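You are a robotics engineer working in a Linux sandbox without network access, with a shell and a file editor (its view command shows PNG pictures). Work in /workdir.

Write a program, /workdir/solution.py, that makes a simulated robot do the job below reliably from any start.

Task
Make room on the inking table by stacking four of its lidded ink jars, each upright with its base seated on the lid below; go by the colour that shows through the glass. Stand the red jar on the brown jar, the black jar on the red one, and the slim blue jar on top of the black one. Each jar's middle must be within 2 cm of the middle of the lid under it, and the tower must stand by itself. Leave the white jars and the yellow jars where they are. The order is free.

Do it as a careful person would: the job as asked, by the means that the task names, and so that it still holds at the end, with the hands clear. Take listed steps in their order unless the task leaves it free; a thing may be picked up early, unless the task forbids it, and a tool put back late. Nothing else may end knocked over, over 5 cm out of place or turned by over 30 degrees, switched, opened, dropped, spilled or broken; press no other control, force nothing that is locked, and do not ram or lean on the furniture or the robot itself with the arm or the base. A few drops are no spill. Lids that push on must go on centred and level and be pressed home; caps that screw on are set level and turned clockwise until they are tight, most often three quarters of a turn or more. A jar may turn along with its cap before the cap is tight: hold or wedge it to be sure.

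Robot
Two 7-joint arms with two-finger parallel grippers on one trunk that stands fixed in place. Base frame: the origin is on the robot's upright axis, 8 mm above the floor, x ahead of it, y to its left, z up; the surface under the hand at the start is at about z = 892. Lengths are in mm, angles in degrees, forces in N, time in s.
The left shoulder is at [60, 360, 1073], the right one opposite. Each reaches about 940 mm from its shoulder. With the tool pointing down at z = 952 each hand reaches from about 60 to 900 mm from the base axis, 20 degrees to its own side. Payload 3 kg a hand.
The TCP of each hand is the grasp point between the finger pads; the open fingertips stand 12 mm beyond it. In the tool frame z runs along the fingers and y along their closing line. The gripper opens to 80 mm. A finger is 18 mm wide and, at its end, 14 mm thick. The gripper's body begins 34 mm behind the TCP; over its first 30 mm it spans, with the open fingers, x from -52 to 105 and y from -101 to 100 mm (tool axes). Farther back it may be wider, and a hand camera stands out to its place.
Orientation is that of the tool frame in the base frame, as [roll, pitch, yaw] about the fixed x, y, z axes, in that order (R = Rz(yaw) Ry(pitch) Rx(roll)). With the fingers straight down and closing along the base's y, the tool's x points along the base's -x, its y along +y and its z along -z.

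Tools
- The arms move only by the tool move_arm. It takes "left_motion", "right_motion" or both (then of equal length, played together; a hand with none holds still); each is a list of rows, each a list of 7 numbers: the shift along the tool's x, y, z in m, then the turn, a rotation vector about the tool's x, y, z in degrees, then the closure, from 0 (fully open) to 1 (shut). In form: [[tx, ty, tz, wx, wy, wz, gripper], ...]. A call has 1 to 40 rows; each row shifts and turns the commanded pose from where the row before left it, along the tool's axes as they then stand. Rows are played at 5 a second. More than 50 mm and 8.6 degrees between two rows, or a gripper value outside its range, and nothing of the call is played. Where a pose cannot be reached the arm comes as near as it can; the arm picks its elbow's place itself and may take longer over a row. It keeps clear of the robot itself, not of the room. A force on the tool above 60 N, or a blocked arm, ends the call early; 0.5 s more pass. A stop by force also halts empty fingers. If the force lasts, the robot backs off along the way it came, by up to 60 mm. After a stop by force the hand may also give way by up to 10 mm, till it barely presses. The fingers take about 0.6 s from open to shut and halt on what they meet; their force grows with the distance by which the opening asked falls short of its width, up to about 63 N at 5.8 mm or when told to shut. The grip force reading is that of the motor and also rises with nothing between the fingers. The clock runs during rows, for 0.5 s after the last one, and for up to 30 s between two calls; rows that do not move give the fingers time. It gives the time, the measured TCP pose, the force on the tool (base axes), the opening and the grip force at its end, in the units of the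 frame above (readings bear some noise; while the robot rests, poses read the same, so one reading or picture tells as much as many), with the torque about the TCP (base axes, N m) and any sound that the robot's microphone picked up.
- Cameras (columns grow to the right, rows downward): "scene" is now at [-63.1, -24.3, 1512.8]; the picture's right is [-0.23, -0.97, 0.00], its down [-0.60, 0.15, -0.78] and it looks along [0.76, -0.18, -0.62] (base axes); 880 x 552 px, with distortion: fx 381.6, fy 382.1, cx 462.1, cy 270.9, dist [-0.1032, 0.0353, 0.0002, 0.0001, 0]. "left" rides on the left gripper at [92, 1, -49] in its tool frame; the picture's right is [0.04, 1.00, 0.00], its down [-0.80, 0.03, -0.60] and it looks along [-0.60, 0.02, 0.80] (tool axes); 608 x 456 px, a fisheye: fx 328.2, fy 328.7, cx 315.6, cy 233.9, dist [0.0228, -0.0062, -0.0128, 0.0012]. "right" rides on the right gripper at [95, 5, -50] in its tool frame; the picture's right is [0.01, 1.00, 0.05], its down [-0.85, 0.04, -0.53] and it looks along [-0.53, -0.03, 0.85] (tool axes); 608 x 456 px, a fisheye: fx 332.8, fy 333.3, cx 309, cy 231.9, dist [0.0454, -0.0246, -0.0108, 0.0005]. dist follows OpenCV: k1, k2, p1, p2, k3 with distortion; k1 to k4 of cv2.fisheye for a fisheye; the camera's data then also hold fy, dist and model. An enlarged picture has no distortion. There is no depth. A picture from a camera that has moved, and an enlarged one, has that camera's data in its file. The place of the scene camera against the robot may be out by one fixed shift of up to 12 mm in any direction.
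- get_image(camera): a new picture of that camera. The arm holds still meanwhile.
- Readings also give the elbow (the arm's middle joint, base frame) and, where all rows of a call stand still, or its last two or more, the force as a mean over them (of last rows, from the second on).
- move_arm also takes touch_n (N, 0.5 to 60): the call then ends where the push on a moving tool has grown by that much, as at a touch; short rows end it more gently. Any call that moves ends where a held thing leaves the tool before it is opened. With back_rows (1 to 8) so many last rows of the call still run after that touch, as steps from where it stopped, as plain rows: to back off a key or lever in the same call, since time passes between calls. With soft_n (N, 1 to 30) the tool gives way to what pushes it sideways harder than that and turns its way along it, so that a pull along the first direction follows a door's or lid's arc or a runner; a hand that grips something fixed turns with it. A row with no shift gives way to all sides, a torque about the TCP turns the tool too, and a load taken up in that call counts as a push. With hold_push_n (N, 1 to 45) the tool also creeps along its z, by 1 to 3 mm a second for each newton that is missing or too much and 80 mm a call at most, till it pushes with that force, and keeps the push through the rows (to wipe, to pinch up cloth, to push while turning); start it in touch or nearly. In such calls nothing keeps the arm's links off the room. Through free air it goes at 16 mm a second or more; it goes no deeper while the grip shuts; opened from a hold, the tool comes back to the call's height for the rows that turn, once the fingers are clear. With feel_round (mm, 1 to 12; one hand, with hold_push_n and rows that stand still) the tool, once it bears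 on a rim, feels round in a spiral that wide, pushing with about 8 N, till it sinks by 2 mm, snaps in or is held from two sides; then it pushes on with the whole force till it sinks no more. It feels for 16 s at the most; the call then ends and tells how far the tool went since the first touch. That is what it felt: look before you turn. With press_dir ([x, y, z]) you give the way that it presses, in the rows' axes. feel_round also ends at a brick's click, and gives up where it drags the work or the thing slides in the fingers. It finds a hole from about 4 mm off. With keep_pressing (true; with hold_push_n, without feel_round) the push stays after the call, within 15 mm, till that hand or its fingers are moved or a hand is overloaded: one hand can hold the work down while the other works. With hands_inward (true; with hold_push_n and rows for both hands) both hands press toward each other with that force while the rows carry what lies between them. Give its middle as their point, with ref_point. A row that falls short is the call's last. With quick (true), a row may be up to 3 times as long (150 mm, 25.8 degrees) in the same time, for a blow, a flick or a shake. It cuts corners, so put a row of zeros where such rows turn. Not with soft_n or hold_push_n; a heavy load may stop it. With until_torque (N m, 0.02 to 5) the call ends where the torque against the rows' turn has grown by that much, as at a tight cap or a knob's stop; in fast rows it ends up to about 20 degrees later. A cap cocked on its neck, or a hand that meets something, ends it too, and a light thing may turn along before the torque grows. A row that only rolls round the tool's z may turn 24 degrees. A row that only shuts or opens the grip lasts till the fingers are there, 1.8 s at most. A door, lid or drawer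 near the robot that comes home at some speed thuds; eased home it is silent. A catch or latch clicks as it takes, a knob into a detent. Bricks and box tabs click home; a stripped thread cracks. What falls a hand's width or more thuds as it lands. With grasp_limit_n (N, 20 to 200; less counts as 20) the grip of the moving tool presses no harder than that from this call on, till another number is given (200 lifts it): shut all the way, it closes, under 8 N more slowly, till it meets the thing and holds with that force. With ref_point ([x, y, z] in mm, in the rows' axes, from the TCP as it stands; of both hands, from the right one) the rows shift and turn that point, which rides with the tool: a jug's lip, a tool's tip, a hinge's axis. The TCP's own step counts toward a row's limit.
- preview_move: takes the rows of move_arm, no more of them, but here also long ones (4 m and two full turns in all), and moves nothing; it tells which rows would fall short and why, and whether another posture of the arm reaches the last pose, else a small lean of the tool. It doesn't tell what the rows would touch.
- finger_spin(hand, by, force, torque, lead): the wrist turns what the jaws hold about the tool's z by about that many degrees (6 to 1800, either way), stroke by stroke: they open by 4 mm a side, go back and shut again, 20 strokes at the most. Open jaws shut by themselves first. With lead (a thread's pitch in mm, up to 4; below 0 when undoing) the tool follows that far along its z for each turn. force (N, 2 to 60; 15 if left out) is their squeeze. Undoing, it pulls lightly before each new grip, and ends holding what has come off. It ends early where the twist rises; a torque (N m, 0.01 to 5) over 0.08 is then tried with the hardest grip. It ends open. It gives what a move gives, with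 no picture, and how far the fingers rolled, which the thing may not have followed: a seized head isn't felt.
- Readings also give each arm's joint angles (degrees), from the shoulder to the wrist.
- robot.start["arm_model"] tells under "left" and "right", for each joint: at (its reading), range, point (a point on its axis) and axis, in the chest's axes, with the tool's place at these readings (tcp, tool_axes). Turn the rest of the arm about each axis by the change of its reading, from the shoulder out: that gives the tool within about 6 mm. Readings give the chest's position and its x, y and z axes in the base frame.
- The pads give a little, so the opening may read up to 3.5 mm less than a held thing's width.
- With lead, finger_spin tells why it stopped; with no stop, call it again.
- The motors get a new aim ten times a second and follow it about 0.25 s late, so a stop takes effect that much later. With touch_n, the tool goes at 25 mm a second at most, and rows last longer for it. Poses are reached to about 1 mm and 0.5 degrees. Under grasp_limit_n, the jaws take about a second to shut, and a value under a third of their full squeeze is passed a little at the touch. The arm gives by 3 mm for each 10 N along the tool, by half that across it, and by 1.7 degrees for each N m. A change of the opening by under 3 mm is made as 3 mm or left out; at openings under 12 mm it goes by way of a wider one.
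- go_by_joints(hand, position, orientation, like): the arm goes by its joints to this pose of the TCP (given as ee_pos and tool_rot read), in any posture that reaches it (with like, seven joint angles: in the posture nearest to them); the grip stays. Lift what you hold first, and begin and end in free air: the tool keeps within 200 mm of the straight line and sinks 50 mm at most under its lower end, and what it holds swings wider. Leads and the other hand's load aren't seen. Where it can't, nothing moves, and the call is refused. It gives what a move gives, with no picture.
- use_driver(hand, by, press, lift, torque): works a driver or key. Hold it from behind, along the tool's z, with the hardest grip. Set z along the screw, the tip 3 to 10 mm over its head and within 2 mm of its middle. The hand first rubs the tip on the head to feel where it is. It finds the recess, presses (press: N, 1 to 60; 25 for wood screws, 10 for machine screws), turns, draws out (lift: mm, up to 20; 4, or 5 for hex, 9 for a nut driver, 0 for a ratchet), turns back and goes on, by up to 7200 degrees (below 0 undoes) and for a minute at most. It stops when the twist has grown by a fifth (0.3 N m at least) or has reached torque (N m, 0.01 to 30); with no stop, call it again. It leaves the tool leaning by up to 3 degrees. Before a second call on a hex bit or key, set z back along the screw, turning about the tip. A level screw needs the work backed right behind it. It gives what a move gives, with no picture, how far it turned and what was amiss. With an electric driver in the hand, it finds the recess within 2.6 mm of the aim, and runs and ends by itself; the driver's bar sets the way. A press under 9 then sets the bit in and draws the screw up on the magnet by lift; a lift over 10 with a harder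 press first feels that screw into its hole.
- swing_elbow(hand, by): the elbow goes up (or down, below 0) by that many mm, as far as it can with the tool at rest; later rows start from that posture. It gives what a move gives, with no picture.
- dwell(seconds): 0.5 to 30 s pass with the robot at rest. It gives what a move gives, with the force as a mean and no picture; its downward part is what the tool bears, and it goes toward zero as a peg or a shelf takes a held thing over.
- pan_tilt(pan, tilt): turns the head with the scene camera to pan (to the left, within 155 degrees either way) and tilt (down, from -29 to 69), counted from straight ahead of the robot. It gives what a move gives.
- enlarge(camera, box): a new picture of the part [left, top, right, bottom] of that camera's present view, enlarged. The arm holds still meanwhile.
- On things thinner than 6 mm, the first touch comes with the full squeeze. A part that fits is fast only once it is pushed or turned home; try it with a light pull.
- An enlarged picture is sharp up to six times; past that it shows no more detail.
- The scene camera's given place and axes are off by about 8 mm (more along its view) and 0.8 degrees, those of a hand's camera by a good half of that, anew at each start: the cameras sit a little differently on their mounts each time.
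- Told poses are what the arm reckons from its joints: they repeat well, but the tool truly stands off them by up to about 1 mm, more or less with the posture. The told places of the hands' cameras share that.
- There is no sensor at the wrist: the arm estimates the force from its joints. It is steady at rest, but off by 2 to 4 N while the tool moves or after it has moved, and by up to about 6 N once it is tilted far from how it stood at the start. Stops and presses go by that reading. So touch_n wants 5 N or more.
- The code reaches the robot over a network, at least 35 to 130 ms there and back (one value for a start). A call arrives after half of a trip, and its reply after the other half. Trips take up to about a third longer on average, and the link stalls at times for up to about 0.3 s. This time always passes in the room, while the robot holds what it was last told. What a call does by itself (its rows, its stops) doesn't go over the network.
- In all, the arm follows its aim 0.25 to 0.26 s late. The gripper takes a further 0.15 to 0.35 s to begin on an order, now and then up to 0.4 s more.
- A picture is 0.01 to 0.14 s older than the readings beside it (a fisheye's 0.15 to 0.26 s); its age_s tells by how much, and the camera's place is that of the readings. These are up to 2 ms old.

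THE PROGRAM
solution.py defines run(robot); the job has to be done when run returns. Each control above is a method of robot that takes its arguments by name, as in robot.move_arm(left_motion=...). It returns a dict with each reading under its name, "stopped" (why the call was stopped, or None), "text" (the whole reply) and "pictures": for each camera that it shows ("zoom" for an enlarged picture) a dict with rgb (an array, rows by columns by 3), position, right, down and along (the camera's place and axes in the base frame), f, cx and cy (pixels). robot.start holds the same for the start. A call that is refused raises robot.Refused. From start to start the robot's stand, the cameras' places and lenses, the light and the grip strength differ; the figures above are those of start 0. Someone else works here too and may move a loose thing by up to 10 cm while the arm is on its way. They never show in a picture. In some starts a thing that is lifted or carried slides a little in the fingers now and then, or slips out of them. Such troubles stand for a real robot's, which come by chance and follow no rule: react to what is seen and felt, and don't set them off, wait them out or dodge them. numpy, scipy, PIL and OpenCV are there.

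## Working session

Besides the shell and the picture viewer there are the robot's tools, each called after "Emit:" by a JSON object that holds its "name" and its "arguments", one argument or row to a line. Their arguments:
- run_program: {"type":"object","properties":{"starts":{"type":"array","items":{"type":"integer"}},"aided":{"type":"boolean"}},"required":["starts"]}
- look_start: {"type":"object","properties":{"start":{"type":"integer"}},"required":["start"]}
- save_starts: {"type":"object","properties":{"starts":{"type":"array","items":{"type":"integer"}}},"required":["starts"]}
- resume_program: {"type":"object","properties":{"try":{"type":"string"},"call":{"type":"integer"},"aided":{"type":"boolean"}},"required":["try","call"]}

Start 0 reads:
t: 0.0
left_ee_pos: [530.6, 141.6, 1157.5]
left_tool_rot: [180.0, 0.0, 180.0]
left_wrist_force: [0.0, 0.0, 0.0]
left_wrist_torque: [0.0, 0.0, 0.0]
left_width: 80.0
left_finger_force: 0.1
left_joint angles: [19.6, -7.7, 5.0, 114.6, 0.7, 73.1, 24.4]
left_elbow: [94.0, 340.1, 1397.0]
right_ee_pos: [496.2, -281.2, 1188.0]
right_tool_rot: [180.0, 0.0, -180.0]
right_wrist_force: [0.0, 0.0, 0.0]
right_wrist_torque: [0.0, 0.0, 0.0]
right_width: 80.0
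right_finger_force: 0.0
right_joint angles: [5.0, -21.3, 4.4, 123.7, 1.6, 77.6, 8.8]
right_elbow: [21.9, -357.0, 1397.0]
chest position: [-0.0, -0.0, 1073.0]
chest axes: [[1.0, 0.0, 0.0], [0.0, 1.0, 0.0], [0.0, 0.0, 1.0]]
head pan, tilt: [-13.5, 38.3]
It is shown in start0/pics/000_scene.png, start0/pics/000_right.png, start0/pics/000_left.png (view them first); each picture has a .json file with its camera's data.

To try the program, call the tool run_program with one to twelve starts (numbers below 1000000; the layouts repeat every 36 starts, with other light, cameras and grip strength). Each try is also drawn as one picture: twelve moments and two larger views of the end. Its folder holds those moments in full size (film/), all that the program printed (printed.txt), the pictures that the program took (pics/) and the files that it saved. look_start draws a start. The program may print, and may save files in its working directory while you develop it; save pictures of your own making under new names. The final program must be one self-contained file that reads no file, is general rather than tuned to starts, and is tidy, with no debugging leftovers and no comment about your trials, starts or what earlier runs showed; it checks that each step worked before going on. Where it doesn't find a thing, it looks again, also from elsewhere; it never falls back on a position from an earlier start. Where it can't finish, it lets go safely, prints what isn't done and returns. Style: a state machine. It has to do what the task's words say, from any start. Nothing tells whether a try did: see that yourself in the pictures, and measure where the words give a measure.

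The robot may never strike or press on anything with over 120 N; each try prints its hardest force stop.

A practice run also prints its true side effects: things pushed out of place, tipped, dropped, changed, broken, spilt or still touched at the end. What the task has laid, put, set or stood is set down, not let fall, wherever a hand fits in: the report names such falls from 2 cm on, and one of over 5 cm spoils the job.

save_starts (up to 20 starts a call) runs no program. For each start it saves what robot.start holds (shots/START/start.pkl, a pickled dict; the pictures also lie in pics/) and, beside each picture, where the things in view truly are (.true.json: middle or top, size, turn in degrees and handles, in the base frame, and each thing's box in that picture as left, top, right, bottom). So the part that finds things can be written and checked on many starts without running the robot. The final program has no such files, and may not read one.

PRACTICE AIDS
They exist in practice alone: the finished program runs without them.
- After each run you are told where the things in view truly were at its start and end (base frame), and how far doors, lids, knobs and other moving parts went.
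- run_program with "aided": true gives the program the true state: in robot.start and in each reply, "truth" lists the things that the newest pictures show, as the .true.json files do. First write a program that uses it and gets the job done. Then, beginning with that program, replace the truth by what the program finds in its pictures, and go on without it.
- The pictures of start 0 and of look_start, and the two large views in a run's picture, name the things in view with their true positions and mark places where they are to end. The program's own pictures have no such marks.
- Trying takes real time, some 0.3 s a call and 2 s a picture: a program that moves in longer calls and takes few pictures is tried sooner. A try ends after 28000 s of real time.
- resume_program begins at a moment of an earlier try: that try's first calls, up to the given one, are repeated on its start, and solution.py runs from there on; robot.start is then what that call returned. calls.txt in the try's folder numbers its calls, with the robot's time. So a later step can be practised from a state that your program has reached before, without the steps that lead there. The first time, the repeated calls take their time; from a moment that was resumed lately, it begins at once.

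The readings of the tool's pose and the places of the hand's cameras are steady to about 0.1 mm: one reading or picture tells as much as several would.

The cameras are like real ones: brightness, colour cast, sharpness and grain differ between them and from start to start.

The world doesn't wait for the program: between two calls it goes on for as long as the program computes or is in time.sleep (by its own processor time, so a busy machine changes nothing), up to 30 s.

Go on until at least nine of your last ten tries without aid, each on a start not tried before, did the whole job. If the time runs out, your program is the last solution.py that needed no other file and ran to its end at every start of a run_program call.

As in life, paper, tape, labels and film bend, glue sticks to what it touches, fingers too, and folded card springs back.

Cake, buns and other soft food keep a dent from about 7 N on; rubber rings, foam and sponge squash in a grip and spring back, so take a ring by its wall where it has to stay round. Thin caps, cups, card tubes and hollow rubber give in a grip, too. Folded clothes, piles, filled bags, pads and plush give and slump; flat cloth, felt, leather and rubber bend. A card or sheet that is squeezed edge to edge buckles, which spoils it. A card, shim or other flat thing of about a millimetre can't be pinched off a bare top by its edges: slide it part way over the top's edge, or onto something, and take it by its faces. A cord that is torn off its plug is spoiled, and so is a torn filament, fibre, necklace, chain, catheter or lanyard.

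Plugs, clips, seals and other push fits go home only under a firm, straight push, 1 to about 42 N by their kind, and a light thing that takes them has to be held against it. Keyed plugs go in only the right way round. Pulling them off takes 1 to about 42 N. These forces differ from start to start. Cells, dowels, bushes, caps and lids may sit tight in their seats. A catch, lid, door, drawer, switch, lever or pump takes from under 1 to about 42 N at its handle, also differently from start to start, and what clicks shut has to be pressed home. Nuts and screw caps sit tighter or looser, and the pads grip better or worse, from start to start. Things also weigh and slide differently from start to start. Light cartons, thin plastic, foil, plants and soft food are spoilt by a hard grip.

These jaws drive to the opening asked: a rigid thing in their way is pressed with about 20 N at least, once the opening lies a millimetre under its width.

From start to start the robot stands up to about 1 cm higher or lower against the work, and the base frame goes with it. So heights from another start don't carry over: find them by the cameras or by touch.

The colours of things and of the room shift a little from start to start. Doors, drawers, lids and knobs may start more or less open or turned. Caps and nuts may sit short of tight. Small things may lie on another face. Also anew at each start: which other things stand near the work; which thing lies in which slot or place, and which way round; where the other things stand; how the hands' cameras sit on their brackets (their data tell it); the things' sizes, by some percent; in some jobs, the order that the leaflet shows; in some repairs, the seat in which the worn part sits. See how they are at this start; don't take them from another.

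```bash
cd /workdir && ls -laR . | head -50 && cat start0/pics/*.json && nproc && python3 -c "import cv2, scipy, numpy; print(cv2.__version__, scipy.__version__, numpy.__version__)"
```

```text
.:
total 16
drwxr-xr-x  4 agent agent 4096 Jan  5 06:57 .
drwxr-xr-x 22 root  root  4096 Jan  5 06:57 ..
drwxr-xr-x  2 agent agent 4096 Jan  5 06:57 pics
drwxr-xr-x  3 agent agent 4096 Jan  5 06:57 start0

./pics:
total 8
drwxr-xr-x 2 agent agent 4096 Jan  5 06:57 .
drwxr-xr-x 4 agent agent 4096 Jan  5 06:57 ..

./start0:
total 12
drwxr-xr-x 3 agent agent 4096 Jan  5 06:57 .
drwxr-xr-x 4 agent agent 4096 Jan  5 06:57 ..
drwxr-xr-x 2 agent agent 4096 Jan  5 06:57 pics

./start0/pics:
total 1516
drwxr-xr-x 2 agent agent   4096 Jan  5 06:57 .
drwxr-xr-x 3 agent agent   4096 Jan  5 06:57 ..
-rw-r--r-- 1 agent agent    272 Jan  1  1970 000_left.json
-rw-r--r-- 1 agent agent 415060 Jan  1  1970 000_left.png
-rw-r--r-- 1 agent agent    274 Jan  1  1970 000_right.json
-rw-r--r-- 1 agent agent 447007 Jan  1  1970 000_right.png
-rw-r--r-- 1 agent agent    274 Jan  1  1970 000_scene.json
-rw-r--r-- 1 agent agent 661170 Jan  1  1970 000_scene.png
{"position": [438.1, 142.3, 1206.0], "right": [-0.0363, 0.9993, 0.0009], "down": [0.8017, 0.0287, 0.597], "along": [0.5966, 0.0224, -0.8022], "f": 328.2, "cx": 315.6, "cy": 233.9, "fy": 328.7, "dist": [0.0228, -0.0062, -0.0128, 0.0012], "model": "fisheye", "age_s": 0.164}{"position": [401.9, -276.2, 1238.2], "right": [-0.0129, 0.9988, -0.0481], "down": [0.849, 0.0363, 0.5271], "along": [0.5282, -0.034, -0.8485], "f": 332.8, "cx": 309.0, "cy": 231.9, "fy": 333.3, "dist": [0.0454, -0.0246, -0.0108, 0.0005], "model": "fisheye", "age_s": 0.177}{"position": [-63.1, -24.3, 1512.8], "right": [-0.2338, -0.9723, 0.0], "down": [-0.6033, 0.1451, -0.7842], "along":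 [0.7625, -0.1834, -0.6205], "f": 381.6, "cx": 462.1, "cy": 270.9, "fy": 382.1, "dist": [-0.1032, 0.0353, 0.0002, 0.0001, 0], "model": "radial", "age_s": 0.04}2
4.12.0 1.16.1 2.3.5
```

View /workdir/start0/pics/000_scene.png

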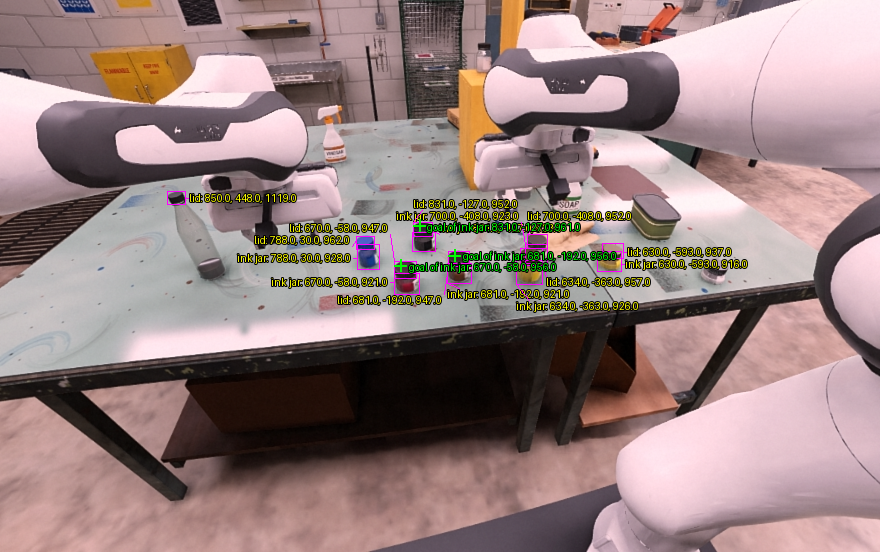

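View /workdir/start0/pics/000_right.png

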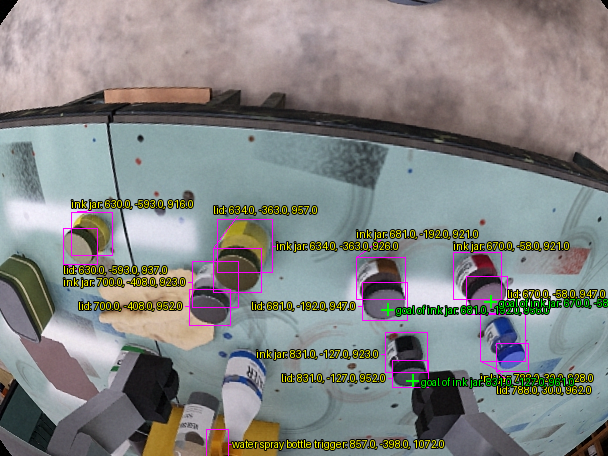

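View /workdir/start0/pics/000_left.png

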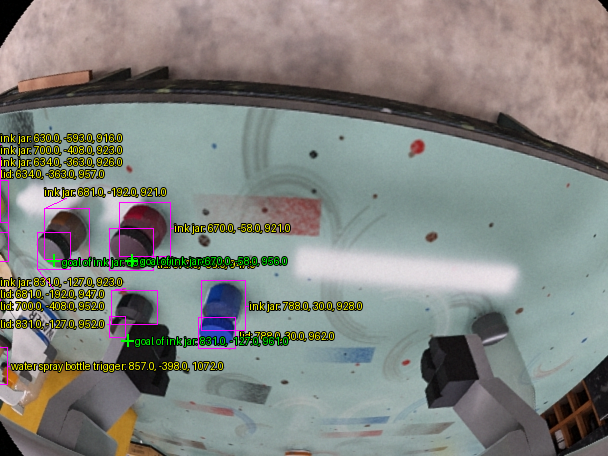

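Emit:
{"name": "save_starts", "arguments": {
  "starts": [0,1,2,3,4,5,6,7,8,9,10,11,12,13,14,15,16,17,18,19]
}}

```text
shots/0: start.pkl, pics/000_scene.true.json, pics/000_right.true.json, pics/000_left.true.json
shots/1: start.pkl, pics/000_scene.true.json, pics/000_right.true.json, pics/000_left.true.json
shots/2: start.pkl, pics/000_scene.true.json, pics/000_right.true.json, pics/000_left.true.json
shots/3: start.pkl, pics/000_scene.true.json, pics/000_right.true.json, pics/000_left.true.json
shots/4: start.pkl, pics/000_scene.true.json, pics/000_right.true.json, pics/000_left.true.json
shots/5: start.pkl, pics/000_scene.true.json, pics/000_right.true.json, pics/000_left.true.json
shots/6: start.pkl, pics/000_scene.true.json, pics/000_right.true.json, pics/000_left.true.json
shots/7: start.pkl, pics/000_scene.true.json, pics/000_right.true.json, pics/000_left.true.json
shots/8: start.pkl, pics/000_scene.true.json, pics/000_right.true.json, pics/000_left.true.json
shots/9: start.pkl, pics/000_scene.true.json, pics/000_right.true.json, pics/000_left.true.json
shots/10: start.pkl, pics/000_scene.true.json, pics/000_right.true.json, pics/000_left.true.json
shots/11: start.pkl, pics/000_scene.true.json, pics/000_right.true.json, pics/000_left.true.json
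shots/12: start.pkl, pics/000_scene.true.json, pics/000_right.true.json, pics/000_left.true.json
shots/13: start.pkl, pics/000_scene.true.json, pics/000_right.true.json, pics/000_left.true.json
shots/14: start.pkl, pics/000_scene.true.json, pics/000_right.true.json, pics/000_left.true.json
shots/15: start.pkl, pics/000_scene.true.json, pics/000_right.true.json, pics/000_left.true.json
shots/16: start.pkl, pics/000_scene.true.json, pics/000_right.true.json, pics/000_left.true.json
shots/17: start.pkl, pics/000_scene.true.json, pics/000_right.true.json, pics/000_left.true.json
shots/18: start.pkl, pics/000_scene.true.json, pics/000_right.true.json, pics/000_left.true.json
shots/19: start.pkl, pics/000_scene.true.json, pics/000_right.true.json, pics/000_left.true.json
```

```bash
cd /workdir && ls shots/0/pics && cat shots/0/pics/000_scene.true.json && echo && cat shots/0/pics/000_right.true.json && python3 -c "
import pickle
d=pickle.load(open('shots/0/start.pkl','rb'))
for k,v in d.items():
    if k=='pictures':
        for c,p in v.items(): print(c,{a:(b if a!='rgb' else b.shape) for a,b in p.items()})
    else: print(k,v)
"
```

```text
000_left.json
000_left.png
000_left.true.json
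000_right.json
000_right.png
000_right.true.json
000_scene.json
000_scene.png
000_scene.true.json
{"time_s": 0.0, "things": [{"name": "ink jar", "centre": [670.0, -58.0, 921.0], "size": [60.0, 60.0, 58.0], "yaw": -7.0, "tilt": 0, "foot_top_z": [892.0, 950.0], "box": [394, 273, 419, 294]}, {"name": "ink jar", "centre": [681.0, -192.0, 921.0], "size": [60.0, 60.0, 58.0], "yaw": -19.0, "tilt": 0, "foot_top_z": [892.0, 950.0], "box": [447, 263, 471, 283]}, {"name": "ink jar", "centre": [831.0, -127.0, 923.0], "size": [60.0, 60.0, 63.0], "yaw": 9.0, "tilt": 0, "foot_top_z": [892.0, 955.0], "box": [412, 232, 435, 251]}, {"name": "ink jar", "centre": [788.0, 30.0, 928.0], "size": [52.0, 52.0, 73.0], "yaw": 10.0, "tilt": 0, "foot_top_z": [892.0, 965.0], "box": [357, 244, 379, 269]}, {"name": "lid", "centre": [634.0, -363.0, 957.0], "size": [51.0, 51.0, 13.0], "yaw": 8.0, "tilt": 0, "foot_top_z": [950.0, 963.0], "box": [520, 248, 542, 265]}, {"name": "ink jar", "centre": [634.0, -363.0, 926.0], "size": [60.0, 60.0, 68.0], "yaw": 8.0, "tilt": 0, "foot_top_z": [892.0, 960.0], "box": [516, 260, 542, 284]}, {"name": "lid", "centre": [681.0, -192.0, 947.0], "size": [51.0, 51.0, 13.0], "yaw": -19.0, "tilt": 0, "foot_top_z": [940.0, 953.0], "box": [448, 251, 469, 266]}, {"name": "lid", "centre": [670.0, -58.0, 947.0], "size": [51.0, 51.0, 13.0], "yaw": -7.0, "tilt": 0, "foot_top_z": [940.0, 953.0], "box": [394, 261, 416, 278]}, {"name": "lid", "centre": [700.0, -408.0, 952.0], "size": [51.0, 51.0, 13.0], "yaw": -26.0, "tilt": 0, "foot_top_z": [945.0, 958.0], "box": [527, 234, 547, 248]}, {"name": "lid", "centre": [788.0, 30.0, 962.0], "size": [44.0, 44.0, 13.0], "yaw": 10.0, "tilt": 0, "foot_top_z": [955.0, 968.0], "box": [356, 236, 374, 249]}, {"name": "ink jar", "centre": [700.0, -408.0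, 923.0], "size": [60.0, 60.0, 63.0], "yaw": -26.0, "tilt": 0, "foot_top_z": [892.0, 955.0], "box": [525, 244, 547, 263]}, {"name": "water spray bottle trigger", "centre": [857.0, -398.0, 1072.0], "handles": [[851.0, -400.0, 1067.0]], "moves": "turns", "axis": [0.3, -0.95, 0.0], "pivot": [861.0, -397.0, 1095.0], "now": -0.0, "shut_open": [0.0, 20.0]}, {"name": "lid", "centre": [630.0, -593.0, 937.0], "size": [51.0, 51.0, 13.0], "yaw": 21.0, "tilt": 0, "foot_top_z": [930.0, 943.0], "box": [602, 243, 623, 258]}, {"name": "lid", "centre": [831.0, -127.0, 952.0], "size": [51.0, 51.0, 13.0], "yaw": 9.0, "tilt": 0, "foot_top_z": [945.0, 958.0], "box": [413, 222, 432, 236]}, {"name": "ink jar", "centre": [630.0, -593.0, 916.0], "size": [60.0, 60.0, 48.0], "yaw": 21.0, "tilt": 0, "foot_top_z": [892.0, 940.0], "box": [597, 251, 621, 271]}, {"name": "lid", "centre": [850.0, 448.0, 1119.0], "size": [32.0, 32.0, 16.0], "yaw": 31.0, "tilt": 0, "foot_top_z": [1111.0, 1127.0], "box": [167, 191, 185, 204]}]}
{"time_s": 0.0, "things": [{"name": "ink jar", "centre": [670.0, -58.0, 921.0], "size": [60.0, 60.0, 58.0], "yaw": -7.0, "tilt": 0, "foot_top_z": [892.0, 950.0], "box": [453, 252, 501, 299]}, {"name": "ink jar", "centre": [681.0, -192.0, 921.0], "size": [60.0, 60.0, 58.0], "yaw": -19.0, "tilt": 0, "foot_top_z": [892.0, 950.0], "box": [356, 257, 405, 299]}, {"name": "ink jar", "centre": [831.0, -127.0, 923.0], "size": [60.0, 60.0, 63.0], "yaw": 9.0, "tilt": 0, "foot_top_z": [892.0, 955.0], "box": [385, 332, 427, 372]}, {"name": "ink jar", "centre": [788.0, 30.0, 928.0], "size": [52.0, 52.0, 73.0], "yaw": 10.0, "tilt": 0, "foot_top_z": [892.0, 965.0], "box": [480, 313, 525, 361]}, {"name": "lid", "centre": [634.0, -363.0, 957.0], "size": [51.0, 51.0, 13.0], "yaw": 8.0, "tilt": 0, "foot_top_z":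 [950.0, 963.0], "box": [213, 248, 261, 292]}, {"name": "ink jar", "centre": [634.0, -363.0, 926.0], "size": [60.0, 60.0, 68.0], "yaw": 8.0, "tilt": 0, "foot_top_z": [892.0, 960.0], "box": [217, 219, 272, 272]}, {"name": "lid", "centre": [681.0, -192.0, 947.0], "size": [51.0, 51.0, 13.0], "yaw": -19.0, "tilt": 0, "foot_top_z": [940.0, 953.0], "box": [362, 282, 407, 320]}, {"name": "lid", "centre": [670.0, -58.0, 947.0], "size": [51.0, 51.0, 13.0], "yaw": -7.0, "tilt": 0, "foot_top_z": [940.0, 953.0], "box": [466, 276, 507, 314]}, {"name": "lid", "centre": [700.0, -408.0, 952.0], "size": [51.0, 51.0, 13.0], "yaw": -26.0, "tilt": 0, "foot_top_z": [945.0, 958.0], "box": [189, 289, 230, 325]}, {"name": "lid", "centre": [788.0, 30.0, 962.0], "size": [44.0, 44.0, 13.0], "yaw": 10.0, "tilt": 0, "foot_top_z": [955.0, 968.0], "box": [496, 343, 528, 371]}, {"name": "ink jar", "centre": [700.0, -408.0, 923.0], "size": [60.0, 60.0, 63.0], "yaw": -26.0, "tilt": 0, "foot_top_z": [892.0, 955.0], "box": [192, 261, 238, 307]}, {"name": "water spray bottle trigger", "centre": [857.0, -398.0, 1072.0], "handles": [[851.0, -400.0, 1067.0]], "moves": "turns", "axis": [0.3, -0.95, 0.0], "pivot": [861.0, -397.0, 1095.0], "now": -0.0, "shut_open": [0.0, 20.0], "box": [206, 429, 228, 462]}, {"name": "lid", "centre": [630.0, -593.0, 937.0], "size": [51.0, 51.0, 13.0], "yaw": 21.0, "tilt": 0, "foot_top_z": [930.0, 943.0], "box": [63, 228, 97, 264]}, {"name": "lid", "centre": [831.0, -127.0, 952.0], "size": [51.0, 51.0, 13.0], "yaw": 9.0, "tilt": 0, "foot_top_z": [945.0, 958.0], "box": [392, 360, 428, 387]}, {"name": "ink jar", "centre": [630.0, -593.0, 916.0], "size": [60.0, 60.0, 48.0], "yaw": 21.0, "tilt": 0, "foot_top_z": [892.0, 940.0], "box": [71, 212, 112, 255]}, {"name": "lid", "centre": [850.0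, 448.0, 1119.0], "size": [32.0, 32.0, 16.0], "yaw": 31.0, "tilt": 0, "foot_top_z": [1111.0, 1127.0]}]}stopped None
text t: 0.0
left_ee_pos: [530.6, 141.6, 1157.5]
left_tool_rot: [180.0, 0.0, 180.0]
left_wrist_force: [0.0, 0.0, 0.0]
left_wrist_torque: [0.0, 0.0, 0.0]
left_width: 80.0
left_finger_force: 0.1
left_joint angles: [19.6, -7.7, 5.0, 114.6, 0.7, 73.1, 24.4]
left_elbow: [94.0, 340.1, 1397.0]
right_ee_pos: [496.2, -281.2, 1188.0]
right_tool_rot: [180.0, 0.0, -180.0]
right_wrist_force: [0.0, 0.0, 0.0]
right_wrist_torque: [0.0, 0.0, 0.0]
right_width: 80.0
right_finger_force: 0.0
right_joint angles: [5.0, -21.3, 4.4, 123.7, 1.6, 77.6, 8.8]
right_elbow: [21.9, -357.0, 1397.0]
chest position: [-0.0, -0.0, 1073.0]
chest axes: [[1.0, 0.0, 0.0], [0.0, 1.0, 0.0], [0.0, 0.0, 1.0]]
head pan, tilt: [-13.5, 38.3]
t 0.0
left_ee_pos [530.6, 141.6, 1157.5]
left_tool_rot [180.0, 0.0, 180.0]
left_wrist_force [0.0, 0.0, 0.0]
left_wrist_torque [0.0, 0.0, 0.0]
left_width 80.0
left_finger_force 0.1
left_joint angles [19.6, -7.7, 5.0, 114.6, 0.7, 73.1, 24.4]
left_elbow [94.0, 340.1, 1397.0]
right_ee_pos [496.2, -281.2, 1188.0]
right_tool_rot [180.0, 0.0, -180.0]
right_wrist_force [0.0, 0.0, 0.0]
right_wrist_torque [0.0, 0.0, 0.0]
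right_width 80.0
right_finger_force 0.0
right_joint angles [5.0, -21.3, 4.4, 123.7, 1.6, 77.6, 8.8]
right_elbow [21.9, -357.0, 1397.0]
chest position [-0.0, -0.0, 1073.0]
chest axes [[1.0, 0.0, 0.0], [0.0, 1.0, 0.0], [0.0, 0.0, 1.0]]
head pan, tilt [-13.5, 38.3]
scene {'position': array([ -63.1,  -24.3, 1512.8]), 'right': array([-0.2338, -0.9723,  0.    ]), 'down': array([-0.6033,  0.1451, -0.7842]), 'along': array([ 0.7625, -0.1834, -0.6205]), 'f': 381.6, 'cx': 462.1, 'cy': 270.9, 'fy': 382.1, 'dist': array([-1.032e-01,  3.530e-02,  2.000e-04,  1.000e-04,  0.000e+00]), 'model': 'radial', 'age_s': 0.04, 'rgb': (552, 880, 3)}
right {'position': array([ 401.9, -276.2, 1238.2]), 'right': array([-0.0129,  0.9988, -0.0481]), 'down': array([0.849 , 0.0363, 0.5271]), 'along': array([ 0.5282, -0.034 , -0.8485]), 'f': 332.8, 'cx': 309.0, 'cy': 231.9, 'fy': 333.3, 'dist': array([ 0.0454, -0.0246, -0.0108,  0.0005]), 'model': 'fisheye', 'age_s': 0.177, 'rgb': (456, 608, 3)}
left {'position': array([ 438.1,  142.3, 1206. ]), 'right': array([-3.630e-02,  9.993e-01,  9.000e-04]), 'down': array([0.8017, 0.0287, 0.597 ]), 'along': array([ 0.5966,  0.0224, -0.8022]), 'f': 328.2, 'cx': 315.6, 'cy': 233.9, 'fy': 328.7, 'dist': array([ 0.0228, -0.0062, -0.0128,  0.0012]), 'model': 'fisheye', 'age_s': 0.164, 'rgb': (456, 608, 3)}
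arm_model {'left': {'at': [19.61, -7.72, 5.01, 114.61, 0.68, 73.08, 24.36], 'range': [[-164.0, 164.0], [-99.0, 99.0], [-164.0, 164.0], [6.0, 174.0], [-164.0, 164.0], [-33.0, 179.0], [-209.0, 119.0]], 'point': [[60.0, 360.0, 0.0], [60.0, 360.0, 0.0], [20.0, 374.2, 313.1], [94.3, 340.1, 324.2], [450.4, 177.7, 291.4], [450.4, 177.7, 291.4], [530.6, 141.4, 184.4]], 'axis': [[0.0, 0.0, -1.0], [0.3357, 0.942, 0.0], [0.1265, -0.0451, -0.9909], [0.4159, 0.9094, 0.0117], [-0.8715, 0.3948, 0.291], [0.4128, 0.9108, 0.0004], [-0.0002, -0.0004, 1.0]], 'slides': [False, False, False, False, False, False, False], 'tcp': [530.6, 141.5, 84.4], 'tool_axes': [[-1.0, 0.0003, -0.0002], [0.0003, 1.0, 0.0004], [0.0002, 0.0004, -1.0]]}, 'right': {'at': [5.04, -21.26, 4.39, 123.68, 1.63, 77.58, 8.82], 'range': [[-164.0, 164.0], [-99.0, 99.0], [-164.0, 164.0], [6.0, 174.0], [-164.0, 164.0], [-33.0, 179.0], [-209.0, 119.0]], 'point': [[60.0, -360.0, 0.0], [60.0, -360.0, 0.0], [-54.2, -370.1, 294.5], [21.6, -357.0, 324.3], [409.4, -294.8, 322.0], [409.4, -294.8, 322.0], [496.3, -281.3, 214.9]], 'axis': [[0.0, 0.0, 1.0], [-0.0878, 0.9961, 0.0], [-0.3613, -0.0319, 0.9319], [-0.1587, 0.9869, -0.0278], [0.965, 0.1491, -0.2158], [-0.1527, 0.9883, 0.0], [-0.0007, -0.0001, -1.0]], 'slides': [False, False, False, False, False, False, False], 'tcp': [496.3, -281.3, 114.9], 'tool_axes': [[-1.0, 0.0006, 0.0007], [0.0006, 1.0, -0.0001], [-0.0007, -0.0001, -1.0]]}}
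```

View /workdir/shots/0/pics/000_scene.png

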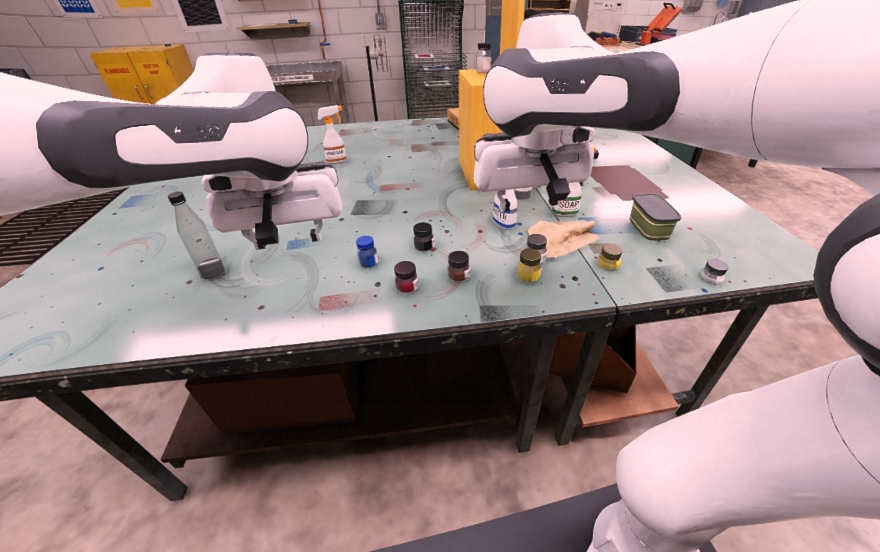

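```bash
cd /workdir && mkdir -p dev && cat > dev/mont.py <<'E'
import cv2, numpy as np, sys
def mont(ims, cols):
    h=max(i.shape[0] for i in ims); w=max(i.shape[1] for i in ims)
    rows=(len(ims)+cols-1)//cols
    M=np.zeros((rows*h,cols*w,3),np.uint8)
    for k,i in enumerate(ims):
        M[(k//cols)*h:(k//cols)*h+i.shape[0],(k%cols)*w:(k%cols)*w+i.shape[1]]=i
    return M
E
python3 -c "
import sys; sys.path.insert(0,'dev')
from mont import *
for n,rg in enumerate([range(1,7),range(7,13),range(13,19)]):
    ims=[]
    for s in rg:
        im=cv2.imread(f'shots/{s}/pics/000_scene.png')[60:420]
        cv2.putText(im,str(s),(10,30),0,1,(0,255,0),2); ims.append(im)
    cv2.imwrite(f'dev/m{n}.png',mont(ims,2))
"
python3 -c "
import json,pickle
for s in range(20):
    d=pickle.load(open(f'shots/{s}/start.pkl','rb'))
    T={}
    for c in ['scene','left','right']:
        for t in json.load(open(f'shots/{s}/pics/000_{c}.true.json'))['things']:
            T[(t['name'],tuple(t['centre']))]=t
    print(s,d['left_ee_pos'],d['right_ee_pos'],d['head pan, tilt'],d['left_tool_rot'],d['right_tool_rot'])
    for (n,c),t in T.items():
        if n!='lid': print('   ',n,c,t.get('size'),t.get('foot_top_z'),t.get('yaw'))
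"
```

```text
0 [530.6, 141.6, 1157.5] [496.2, -281.2, 1188.0] [-13.5, 38.3] [180.0, 0.0, 180.0] [180.0, 0.0, -180.0]
    ink jar (670.0, -58.0, 921.0) [60.0, 60.0, 58.0] [892.0, 950.0] -7.0
    ink jar (681.0, -192.0, 921.0) [60.0, 60.0, 58.0] [892.0, 950.0] -19.0
    ink jar (831.0, -127.0, 923.0) [60.0, 60.0, 63.0] [892.0, 955.0] 9.0
    ink jar (788.0, 30.0, 928.0) [52.0, 52.0, 73.0] [892.0, 965.0] 10.0
    ink jar (634.0, -363.0, 926.0) [60.0, 60.0, 68.0] [892.0, 960.0] 8.0
    ink jar (700.0, -408.0, 923.0) [60.0, 60.0, 63.0] [892.0, 955.0] -26.0
    water spray bottle trigger (857.0, -398.0, 1072.0) None None None
    ink jar (630.0, -593.0, 916.0) [60.0, 60.0, 48.0] [892.0, 940.0] 21.0
1 [631.7, 224.4, 1154.2] [559.0, -330.4, 1199.6] [-14.8, 39.9] [180.0, 0.0, 179.9] [-179.9, 0.1, -179.9]
    ink jar (614.0, -36.0, 926.0) [60.0, 60.0, 58.0] [897.0, 955.0] 6.0
    ink jar (594.0, -187.0, 926.0) [60.0, 60.0, 58.0] [897.0, 955.0] 0.0
    ink jar (762.0, -108.0, 928.0) [60.0, 60.0, 63.0] [897.0, 960.0] -6.0
    ink jar (718.0, 31.0, 933.0) [52.0, 52.0, 73.0] [897.0, 970.0] 4.0
    polish bottle (759.0, 218.0, 962.0) [72.0, 72.0, 130.0] [897.0, 1027.0] -66.0
    water spray bottle trigger (802.0, -328.0, 1077.0) None None None
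    ink jar (565.0, -346.0, 931.0) [60.0, 60.0, 68.0] [897.0, 965.0] 8.0
    ink jar (631.0, -392.0, 928.0) [60.0, 60.0, 63.0] [897.0, 960.0] -26.0
    drawing ink bottle (788.0, 455.0, 1015.0) [66.0, 66.0, 237.0] [897.0, 1133.0] -9.0
2 [510.0, 205.3, 1170.6] [602.6, -266.6, 1135.6] [11.3, 26.6] [179.8, 0.1, 179.7] [180.0, 0.0, 179.9]
    ink jar (661.0, 42.0, 920.0) [60.0, 60.0, 58.0] [891.0, 949.0] 11.0
    ink jar (683.0, -127.0, 920.0) [60.0, 60.0, 58.0] [891.0, 949.0] -18.0
    ink jar (815.0, 12.0, 923.0) [60.0, 60.0, 63.0] [891.0, 954.0] 26.0
    ink jar (763.0, 123.0, 928.0) [52.0, 52.0, 73.0] [891.0, 964.0] 18.0
    ink jar (671.0, -275.0, 925.0) [60.0, 60.0, 68.0] [891.0, 959.0] 19.0
    ink jar (745.0, -308.0, 923.0) [60.0, 60.0, 63.0] [891.0, 954.0] -15.0
    ink jar (709.0, -503.0, 915.0) [60.0, 60.0, 48.0] [891.0, 939.0] 32.0
    beige rag (848.0, -415.0, 900.0) None None None
3 [535.0, 168.0, 1206.0] [507.9, -307.5, 1174.1] [-20.0, 44.7] [-180.0, 0.0, 180.0] [-180.0, 0.0, -180.0]
    ink jar (661.0, -28.0, 936.0) [60.0, 60.0, 58.0] [907.0, 965.0] 8.0
    ink jar (666.0, -176.0, 936.0) [60.0, 60.0, 58.0] [907.0, 965.0] -10.0
    ink jar (819.0, -105.0, 939.0) [60.0, 60.0, 63.0] [907.0, 970.0] -17.0
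    ink jar (775.0, 34.0, 944.0) [52.0, 52.0, 73.0] [907.0, 980.0] 0.0
    ink jar (624.0, -348.0, 941.0) [60.0, 60.0, 68.0] [907.0, 975.0] 10.0
    ink jar (691.0, -391.0, 939.0) [60.0, 60.0, 63.0] [907.0, 970.0] -24.0
    ink jar (627.0, -578.0, 931.0) [60.0, 60.0, 48.0] [907.0, 955.0] 23.0
    water spray bottle trigger (890.0, -342.0, 1087.0) None None None
4 [471.6, 113.5, 1194.8] [568.7, -337.4, 1234.6] [10.7, 49.8] [-180.0, 0.0, -180.0] [180.0, 0.0, 180.0]
    ink jar (610.0, -32.0, 931.0) [60.0, 60.0, 58.0] [902.0, 960.0] -2.0
    ink jar (615.0, -188.0, 931.0) [60.0, 60.0, 58.0] [902.0, 960.0] -3.0
    ink jar (784.0, -106.0, 933.0) [60.0, 60.0, 63.0] [902.0, 965.0] -1.0
    ink jar (724.0, 53.0, 938.0) [52.0, 52.0, 73.0] [902.0, 975.0] -5.0
    ink jar (576.0, -351.0, 936.0) [60.0, 60.0, 68.0] [902.0, 970.0] 10.0
    ink jar (643.0, -395.0, 933.0) [60.0, 60.0, 63.0] [902.0, 965.0] -24.0
    water spray bottle trigger (877.0, -441.0, 1082.0) None None None
    water spray bottle (867.0, -412.0, 1014.0) [99.0, 52.0, 225.0] [902.0, 1126.0] 108.0
    ink jar (578.0, -581.0, 926.0) [60.0, 60.0, 48.0] [902.0, 950.0] 23.0
    beige rag (729.0, -517.0, 910.0) None None None
5 [548.1, 102.3, 1158.3] [467.5, -337.0, 1168.7] [-17.2, 35.8] [-180.0, 0.0, 180.0] [-179.9, 0.0, -180.0]
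    ink jar (646.0, -103.0, 929.0) [60.0, 60.0, 58.0] [900.0, 958.0] 8.0
    ink jar (660.0, -265.0, 929.0) [60.0, 60.0, 58.0] [900.0, 958.0] -8.0
    ink jar (830.0, -167.0, 931.0) [60.0, 60.0, 63.0] [900.0, 963.0] -3.0
    ink jar (775.0, -33.0, 936.0) [52.0, 52.0, 73.0] [900.0, 973.0] -8.0
    hard ground bottle (621.0, 90.0, 970.0) [60.0, 60.0, 140.0] [900.0, 1040.0] -44.0
    ink jar (610.0, -415.0, 934.0) [60.0, 60.0, 68.0] [900.0, 968.0] 6.0
    ink jar (675.0, -463.0, 931.0) [60.0, 60.0, 63.0] [900.0, 963.0] -28.0
    ink jar (598.0, -645.0, 924.0) [60.0, 60.0, 48.0] [900.0, 948.0] 19.0
6 [519.8, 287.9, 1175.1] [596.6, -153.1, 1197.0] [18.6, 37.8] [-180.0, 0.0, 180.0] [180.0, 0.0, -180.0]
    ink jar (668.0, 91.0, 937.0) [60.0, 60.0, 58.0] [908.0, 966.0] 23.0
    ink jar (695.0, -60.0, 937.0) [60.0, 60.0, 58.0] [908.0, 966.0] 3.0
    ink jar (830.0, 51.0, 939.0) [60.0, 60.0, 63.0] [908.0, 971.0] 3.0
    ink jar (778.0, 164.0, 944.0) [52.0, 52.0, 73.0] [908.0, 981.0] 20.0
    ink jar (681.0, -236.0, 942.0) [60.0, 60.0, 68.0] [908.0, 976.0] 18.0
    ink jar (755.0, -270.0, 939.0) [60.0, 60.0, 63.0] [908.0, 971.0] -16.0
    drawing ink bottle (742.0, 588.0, 1022.0) [64.0, 64.0, 228.0] [908.0, 1136.0] -28.0
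    water spray bottle trigger (1000.0, -242.0, 1088.0) None None None
7 [552.4, 95.4, 1237.0] [474.9, -322.2, 1150.0] [-1.7, 29.3] [179.9, 0.0, 179.8] [180.0, 0.0, 180.0]
    ink jar (590.0, -99.0, 928.0) [60.0, 60.0, 58.0] [899.0, 957.0] -12.0
    ink jar (615.0, -248.0, 928.0) [60.0, 60.0, 58.0] [899.0, 957.0] -18.0
    ink jar (750.0, -167.0, 930.0) [60.0, 60.0, 63.0] [899.0, 962.0] -23.0
    ink jar (720.0, -30.0, 935.0) [52.0, 52.0, 73.0] [899.0, 972.0] -1.0
    ink jar (555.0, -406.0, 933.0) [60.0, 60.0, 68.0] [899.0, 967.0] 6.0
    foil roll (604.0, 52.0, 959.0) [60.0, 60.0, 120.0] [899.0, 1019.0] -96.0
    ink jar (620.0, -454.0, 930.0) [60.0, 60.0, 63.0] [899.0, 962.0] -28.0
    water spray bottle trigger (802.0, -449.0, 1079.0) None None None
8 [661.4, 210.8, 1210.1] [500.8, -272.8, 1209.0] [11.4, 49.4] [-179.9, 0.0, -180.0] [180.0, -0.1, 180.0]
    ink jar (633.0, 14.0, 937.0) [60.0, 60.0, 58.0] [908.0, 966.0] 20.0
    ink jar (667.0, -127.0, 937.0) [60.0, 60.0, 58.0] [908.0, 966.0] 12.0
    ink jar (810.0, -9.0, 939.0) [60.0, 60.0, 63.0] [908.0, 971.0] -14.0
    ink jar (750.0, 103.0, 944.0) [52.0, 52.0, 73.0] [908.0, 981.0] 17.0
    alcohol can (768.0, 304.0, 1002.0) [112.0, 62.0, 189.0] [908.0, 1097.0] 42.0
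    ink jar (649.0, -296.0, 942.0) [60.0, 60.0, 68.0] [908.0, 976.0] 18.0
    ink jar (722.0, -330.0, 939.0) [60.0, 60.0, 63.0] [908.0, 971.0] -17.0
    drawing ink bottle (711.0, 535.0, 1017.0) [61.0, 61.0, 219.0] [908.0, 1127.0] -49.0
9 [609.3, 159.1, 1247.4] [510.7, -333.3, 1169.8] [-11.9, 23.8] [179.9, 0.1, 179.9] [-180.0, 0.0, -179.9]
    ink jar (677.0, -96.0, 932.0) [60.0, 60.0, 58.0] [903.0, 961.0] -12.0
    ink jar (674.0, -257.0, 932.0) [60.0, 60.0, 58.0] [903.0, 961.0] -31.0
    ink jar (828.0, -158.0, 934.0) [60.0, 60.0, 63.0] [903.0, 966.0] -19.0
    ink jar (787.0, -4.0, 939.0) [52.0, 52.0, 73.0] [903.0, 976.0] 12.0
    ink jar (634.0, -402.0, 937.0) [60.0, 60.0, 68.0] [903.0, 971.0] 9.0
    ink jar (701.0, -447.0, 934.0) [60.0, 60.0, 63.0] [903.0, 966.0] -26.0
    water spray bottle trigger (851.0, -433.0, 1083.0) None None None
    ink jar (631.0, -632.0, 927.0) [60.0, 60.0, 48.0] [903.0, 951.0] 21.0
10 [579.5, 247.3, 1157.3] [594.9, -305.7, 1212.7] [11.4, 42.4] [180.0, 0.0, -180.0] [180.0, 0.0, 180.0]
    ink jar (616.0, 22.0, 923.0) [60.0, 60.0, 58.0] [894.0, 952.0] 16.0
    ink jar (638.0, -142.0, 923.0) [60.0, 60.0, 58.0] [894.0, 952.0] -19.0
    ink jar (777.0, -35.0, 925.0) [60.0, 60.0, 63.0] [894.0, 957.0] 1.0
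    ink jar (755.0, 92.0, 930.0) [52.0, 52.0, 73.0] [894.0, 967.0] 11.0
    vegetable oil bottle (589.0, 146.0, 993.0) [72.0, 72.0, 198.0] [894.0, 1092.0] -77.0
    ink jar (594.0, -291.0, 928.0) [60.0, 60.0, 68.0] [894.0, 962.0] 10.0
    water spray bottle trigger (857.0, -333.0, 1074.0) None None None
    ink jar (661.0, -335.0, 925.0) [60.0, 60.0, 63.0] [894.0, 957.0] -24.0
11 [572.4, 264.6, 1155.2] [508.8, -288.7, 1188.0] [-1.7, 40.5] [180.0, 0.0, -180.0] [-180.0, 0.0, 179.9]
    ink jar (682.0, -21.0, 934.0) [60.0, 60.0, 58.0] [905.0, 963.0] 6.0
    ink jar (685.0, -184.0, 934.0) [60.0, 60.0, 58.0] [905.0, 963.0] -14.0
    ink jar (831.0, -70.0, 936.0) [60.0, 60.0, 63.0] [905.0, 968.0] 2.0
    ink jar (807.0, 66.0, 941.0) [52.0, 52.0, 73.0] [905.0, 978.0] -8.0
    fine grit bottle (605.0, 146.0, 970.0) [72.0, 72.0, 130.0] [905.0, 1035.0] 50.0
    ink jar (656.0, -331.0, 939.0) [60.0, 60.0, 68.0] [905.0, 973.0] 12.0
    ink jar (725.0, -372.0, 936.0) [60.0, 60.0, 63.0] [905.0, 968.0] -23.0
    drawing ink bottle (827.0, 482.0, 1025.0) [67.0, 67.0, 240.0] [905.0, 1145.0] 57.0
    ink jar (666.0, -561.0, 929.0) [60.0, 60.0, 48.0] [905.0, 953.0] 25.0
12 [477.5, 85.7, 1241.0] [493.0, -360.1, 1190.9] [-24.3, 46.1] [180.0, 0.0, 179.9] [179.9, 0.1, 179.9]
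    ink jar (684.0, -81.0, 921.0) [60.0, 60.0, 58.0] [892.0, 950.0] -19.0
    ink jar (695.0, -233.0, 921.0) [60.0, 60.0, 58.0] [892.0, 950.0] -15.0
    ink jar (837.0, -154.0, 923.0) [60.0, 60.0, 63.0] [892.0, 955.0] 4.0
    ink jar (799.0, -8.0, 928.0) [52.0, 52.0, 73.0] [892.0, 965.0] -13.0
    ink jar (647.0, -394.0, 926.0) [60.0, 60.0, 68.0] [892.0, 960.0] 8.0
    ink jar (714.0, -440.0, 923.0) [60.0, 60.0, 63.0] [892.0, 955.0] -26.0
    soda ash bottle (750.0, 155.0, 1027.0) [116.0, 116.0, 270.0] [892.0, 1162.0] 95.0
    ink jar (643.0, -624.0, 916.0) [60.0, 60.0, 48.0] [892.0, 940.0] 21.0
13 [507.1, 238.6, 1211.9] [632.9, -247.3, 1188.4] [0.3, 36.3] [180.0, 0.0, -180.0] [-180.0, 0.0, 180.0]
    ink jar (614.0, 43.0, 935.0) [60.0, 60.0, 58.0] [906.0, 964.0] 3.0
    ink jar (622.0, -132.0, 935.0) [60.0, 60.0, 58.0] [906.0, 964.0] -4.0
    ink jar (776.0, -24.0, 937.0) [60.0, 60.0, 63.0] [906.0, 969.0] 3.0
    ink jar (736.0, 113.0, 942.0) [52.0, 52.0, 73.0] [906.0, 979.0] -17.0
    ink jar (584.0, -280.0, 940.0) [60.0, 60.0, 68.0] [906.0, 974.0] 12.0
    ink jar (653.0, -322.0, 937.0) [60.0, 60.0, 63.0] [906.0, 969.0] -23.0
    water spray bottle trigger (899.0, -379.0, 1086.0) None None None
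    water spray bottle (895.0, -349.0, 1018.0) [99.0, 52.0, 225.0] [906.0, 1131.0] 96.0
    beige rag (742.0, -442.0, 914.0) None None None
14 [523.6, 240.6, 1222.2] [562.9, -322.3, 1197.9] [-9.9, 34.3] [180.0, -0.1, -179.9] [180.0, 0.0, 180.0]
    ink jar (607.0, 2.0, 920.0) [60.0, 60.0, 58.0] [891.0, 949.0] -12.0
    ink jar (616.0, -168.0, 920.0) [60.0, 60.0, 58.0] [891.0, 949.0] -23.0
    ink jar (765.0, -74.0, 923.0) [60.0, 60.0, 63.0] [891.0, 954.0] -9.0
    ink jar (721.0, 70.0, 928.0) [52.0, 52.0, 73.0] [891.0, 964.0] 4.0
    foil roll (555.0, 219.0, 951.0) [60.0, 60.0, 120.0] [891.0, 1011.0] 108.0
    ink jar (591.0, -332.0, 925.0) [60.0, 60.0, 68.0] [891.0, 959.0] 12.0
    ink jar (661.0, -373.0, 923.0) [60.0, 60.0, 63.0] [891.0, 954.0] -22.0
    water spray bottle trigger (838.0, -347.0, 1072.0) None None None
    water spray bottle (862.0, -328.0, 1004.0) [99.0, 52.0, 225.0] [891.0, 1116.0] 38.0
15 [554.0, 202.2, 1160.6] [469.6, -264.6, 1188.8] [13.4, 45.5] [180.0, 0.1, -179.9] [-180.0, -0.1, 180.0]
    ink jar (615.0, -7.0, 932.0) [60.0, 60.0, 58.0] [903.0, 961.0] 13.0
    ink jar (620.0, -150.0, 932.0) [60.0, 60.0, 58.0] [903.0, 961.0] -3.0
    ink jar (781.0, -73.0, 934.0) [60.0, 60.0, 63.0] [903.0, 966.0] -19.0
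    ink jar (736.0, 82.0, 939.0) [52.0, 52.0, 73.0] [903.0, 976.0] -2.0
    ink jar (571.0, -316.0, 937.0) [60.0, 60.0, 68.0] [903.0, 971.0] 7.0
    alcohol can (790.0, 275.0, 998.0) [112.0, 62.0, 189.0] [903.0, 1092.0] -159.0
    ink jar (637.0, -363.0, 934.0) [60.0, 60.0, 63.0] [903.0, 966.0] -27.0
    water spray bottle trigger (830.0, -338.0, 1083.0) None None None
    ink jar (563.0, -547.0, 927.0) [60.0, 60.0, 48.0] [903.0, 951.0] 20.0
16 [511.1, 181.6, 1254.5] [567.4, -196.5, 1179.0] [-5.6, 40.0] [-179.9, 0.1, 180.0] [-180.0, 0.0, 180.0]
    ink jar (652.0, 47.0, 936.0) [60.0, 60.0, 58.0] [907.0, 965.0] -7.0
    ink jar (672.0, -111.0, 936.0) [60.0, 60.0, 58.0] [907.0, 965.0] -10.0
    ink jar (829.0, -12.0, 938.0) [60.0, 60.0, 63.0] [907.0, 970.0] 13.0
    ink jar (778.0, 125.0, 943.0) [52.0, 52.0, 73.0] [907.0, 980.0] 8.0
    ink jar (654.0, -278.0, 941.0) [60.0, 60.0, 68.0] [907.0, 975.0] 15.0
    soft ground bottle (542.0, 212.0, 977.0) [60.0, 60.0, 140.0] [907.0, 1047.0] 18.0
    ink jar (726.0, -315.0, 938.0) [60.0, 60.0, 63.0] [907.0, 970.0] -19.0
    water spray bottle trigger (947.0, -338.0, 1087.0) None None None
    ink jar (678.0, -507.0, 931.0) [60.0, 60.0, 48.0] [907.0, 955.0] 28.0
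17 [632.8, 226.5, 1229.0] [505.8, -299.9, 1200.9] [-14.7, 31.1] [-180.0, 0.1, 180.0] [-180.0, 0.0, 180.0]
    ink jar (619.0, -37.0, 929.0) [60.0, 60.0, 58.0] [900.0, 958.0] -15.0
    ink jar (630.0, -191.0, 929.0) [60.0, 60.0, 58.0] [900.0, 958.0] -1.0
    ink jar (782.0, -113.0, 932.0) [60.0, 60.0, 63.0] [900.0, 963.0] -4.0
    ink jar (736.0, 39.0, 937.0) [52.0, 52.0, 73.0] [900.0, 973.0] 5.0
    ink jar (579.0, -350.0, 934.0) [60.0, 60.0, 68.0] [900.0, 968.0] 8.0
    ink jar (646.0, -396.0, 932.0) [60.0, 60.0, 63.0] [900.0, 963.0] -26.0
    drawing ink bottle (782.0, 462.0, 1019.0) [66.0, 66.0, 236.0] [900.0, 1137.0] 53.0
    foil roll (803.0, -316.0, 960.0) [60.0, 60.0, 120.0] [900.0, 1020.0] 13.0
    water spray bottle trigger (875.0, -346.0, 1081.0) None None None
18 [622.0, 178.1, 1251.9] [519.7, -329.7, 1171.9] [10.1, 36.9] [-180.0, 0.0, 179.9] [-180.0, 0.0, -180.0]
    ink jar (636.0, -33.0, 932.0) [60.0, 60.0, 58.0] [903.0, 961.0] -14.0
    ink jar (653.0, -186.0, 932.0) [60.0, 60.0, 58.0] [903.0, 961.0] 4.0
    ink jar (808.0, -84.0, 934.0) [60.0, 60.0, 63.0] [903.0, 966.0] 14.0
    ink jar (767.0, 47.0, 939.0) [52.0, 52.0, 73.0] [903.0, 976.0] 11.0
    ink jar (612.0, -341.0, 937.0) [60.0, 60.0, 68.0] [903.0, 971.0] 11.0
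    foil roll (588.0, 134.0, 963.0) [60.0, 60.0, 120.0] [903.0, 1023.0] -107.0
    ink jar (681.0, -383.0, 934.0) [60.0, 60.0, 63.0] [903.0, 966.0] -23.0
    water spray bottle trigger (858.0, -371.0, 1083.0) None None None
    ink jar (619.0, -571.0, 927.0) [60.0, 60.0, 48.0] [903.0, 951.0] 24.0
19 [458.4, 239.8, 1169.1] [510.9, -117.8, 1249.9] [12.8, 42.1] [-179.9, 0.0, -179.9] [180.0, 0.0, 180.0]
    ink jar (649.0, 85.0, 928.0) [60.0, 60.0, 58.0] [899.0, 957.0] 13.0
    ink jar (676.0, -77.0, 928.0) [60.0, 60.0, 58.0] [899.0, 957.0] -6.0
    ink jar (811.0, 39.0, 930.0) [60.0, 60.0, 63.0] [899.0, 962.0] -13.0
    ink jar (766.0, 168.0, 935.0) [52.0, 52.0, 73.0] [899.0, 972.0] 12.0
    ink jar (655.0, -244.0, 933.0) [60.0, 60.0, 68.0] [899.0, 967.0] 18.0
    ink jar (728.0, -279.0, 930.0) [60.0, 60.0, 63.0] [899.0, 962.0] -17.0
```

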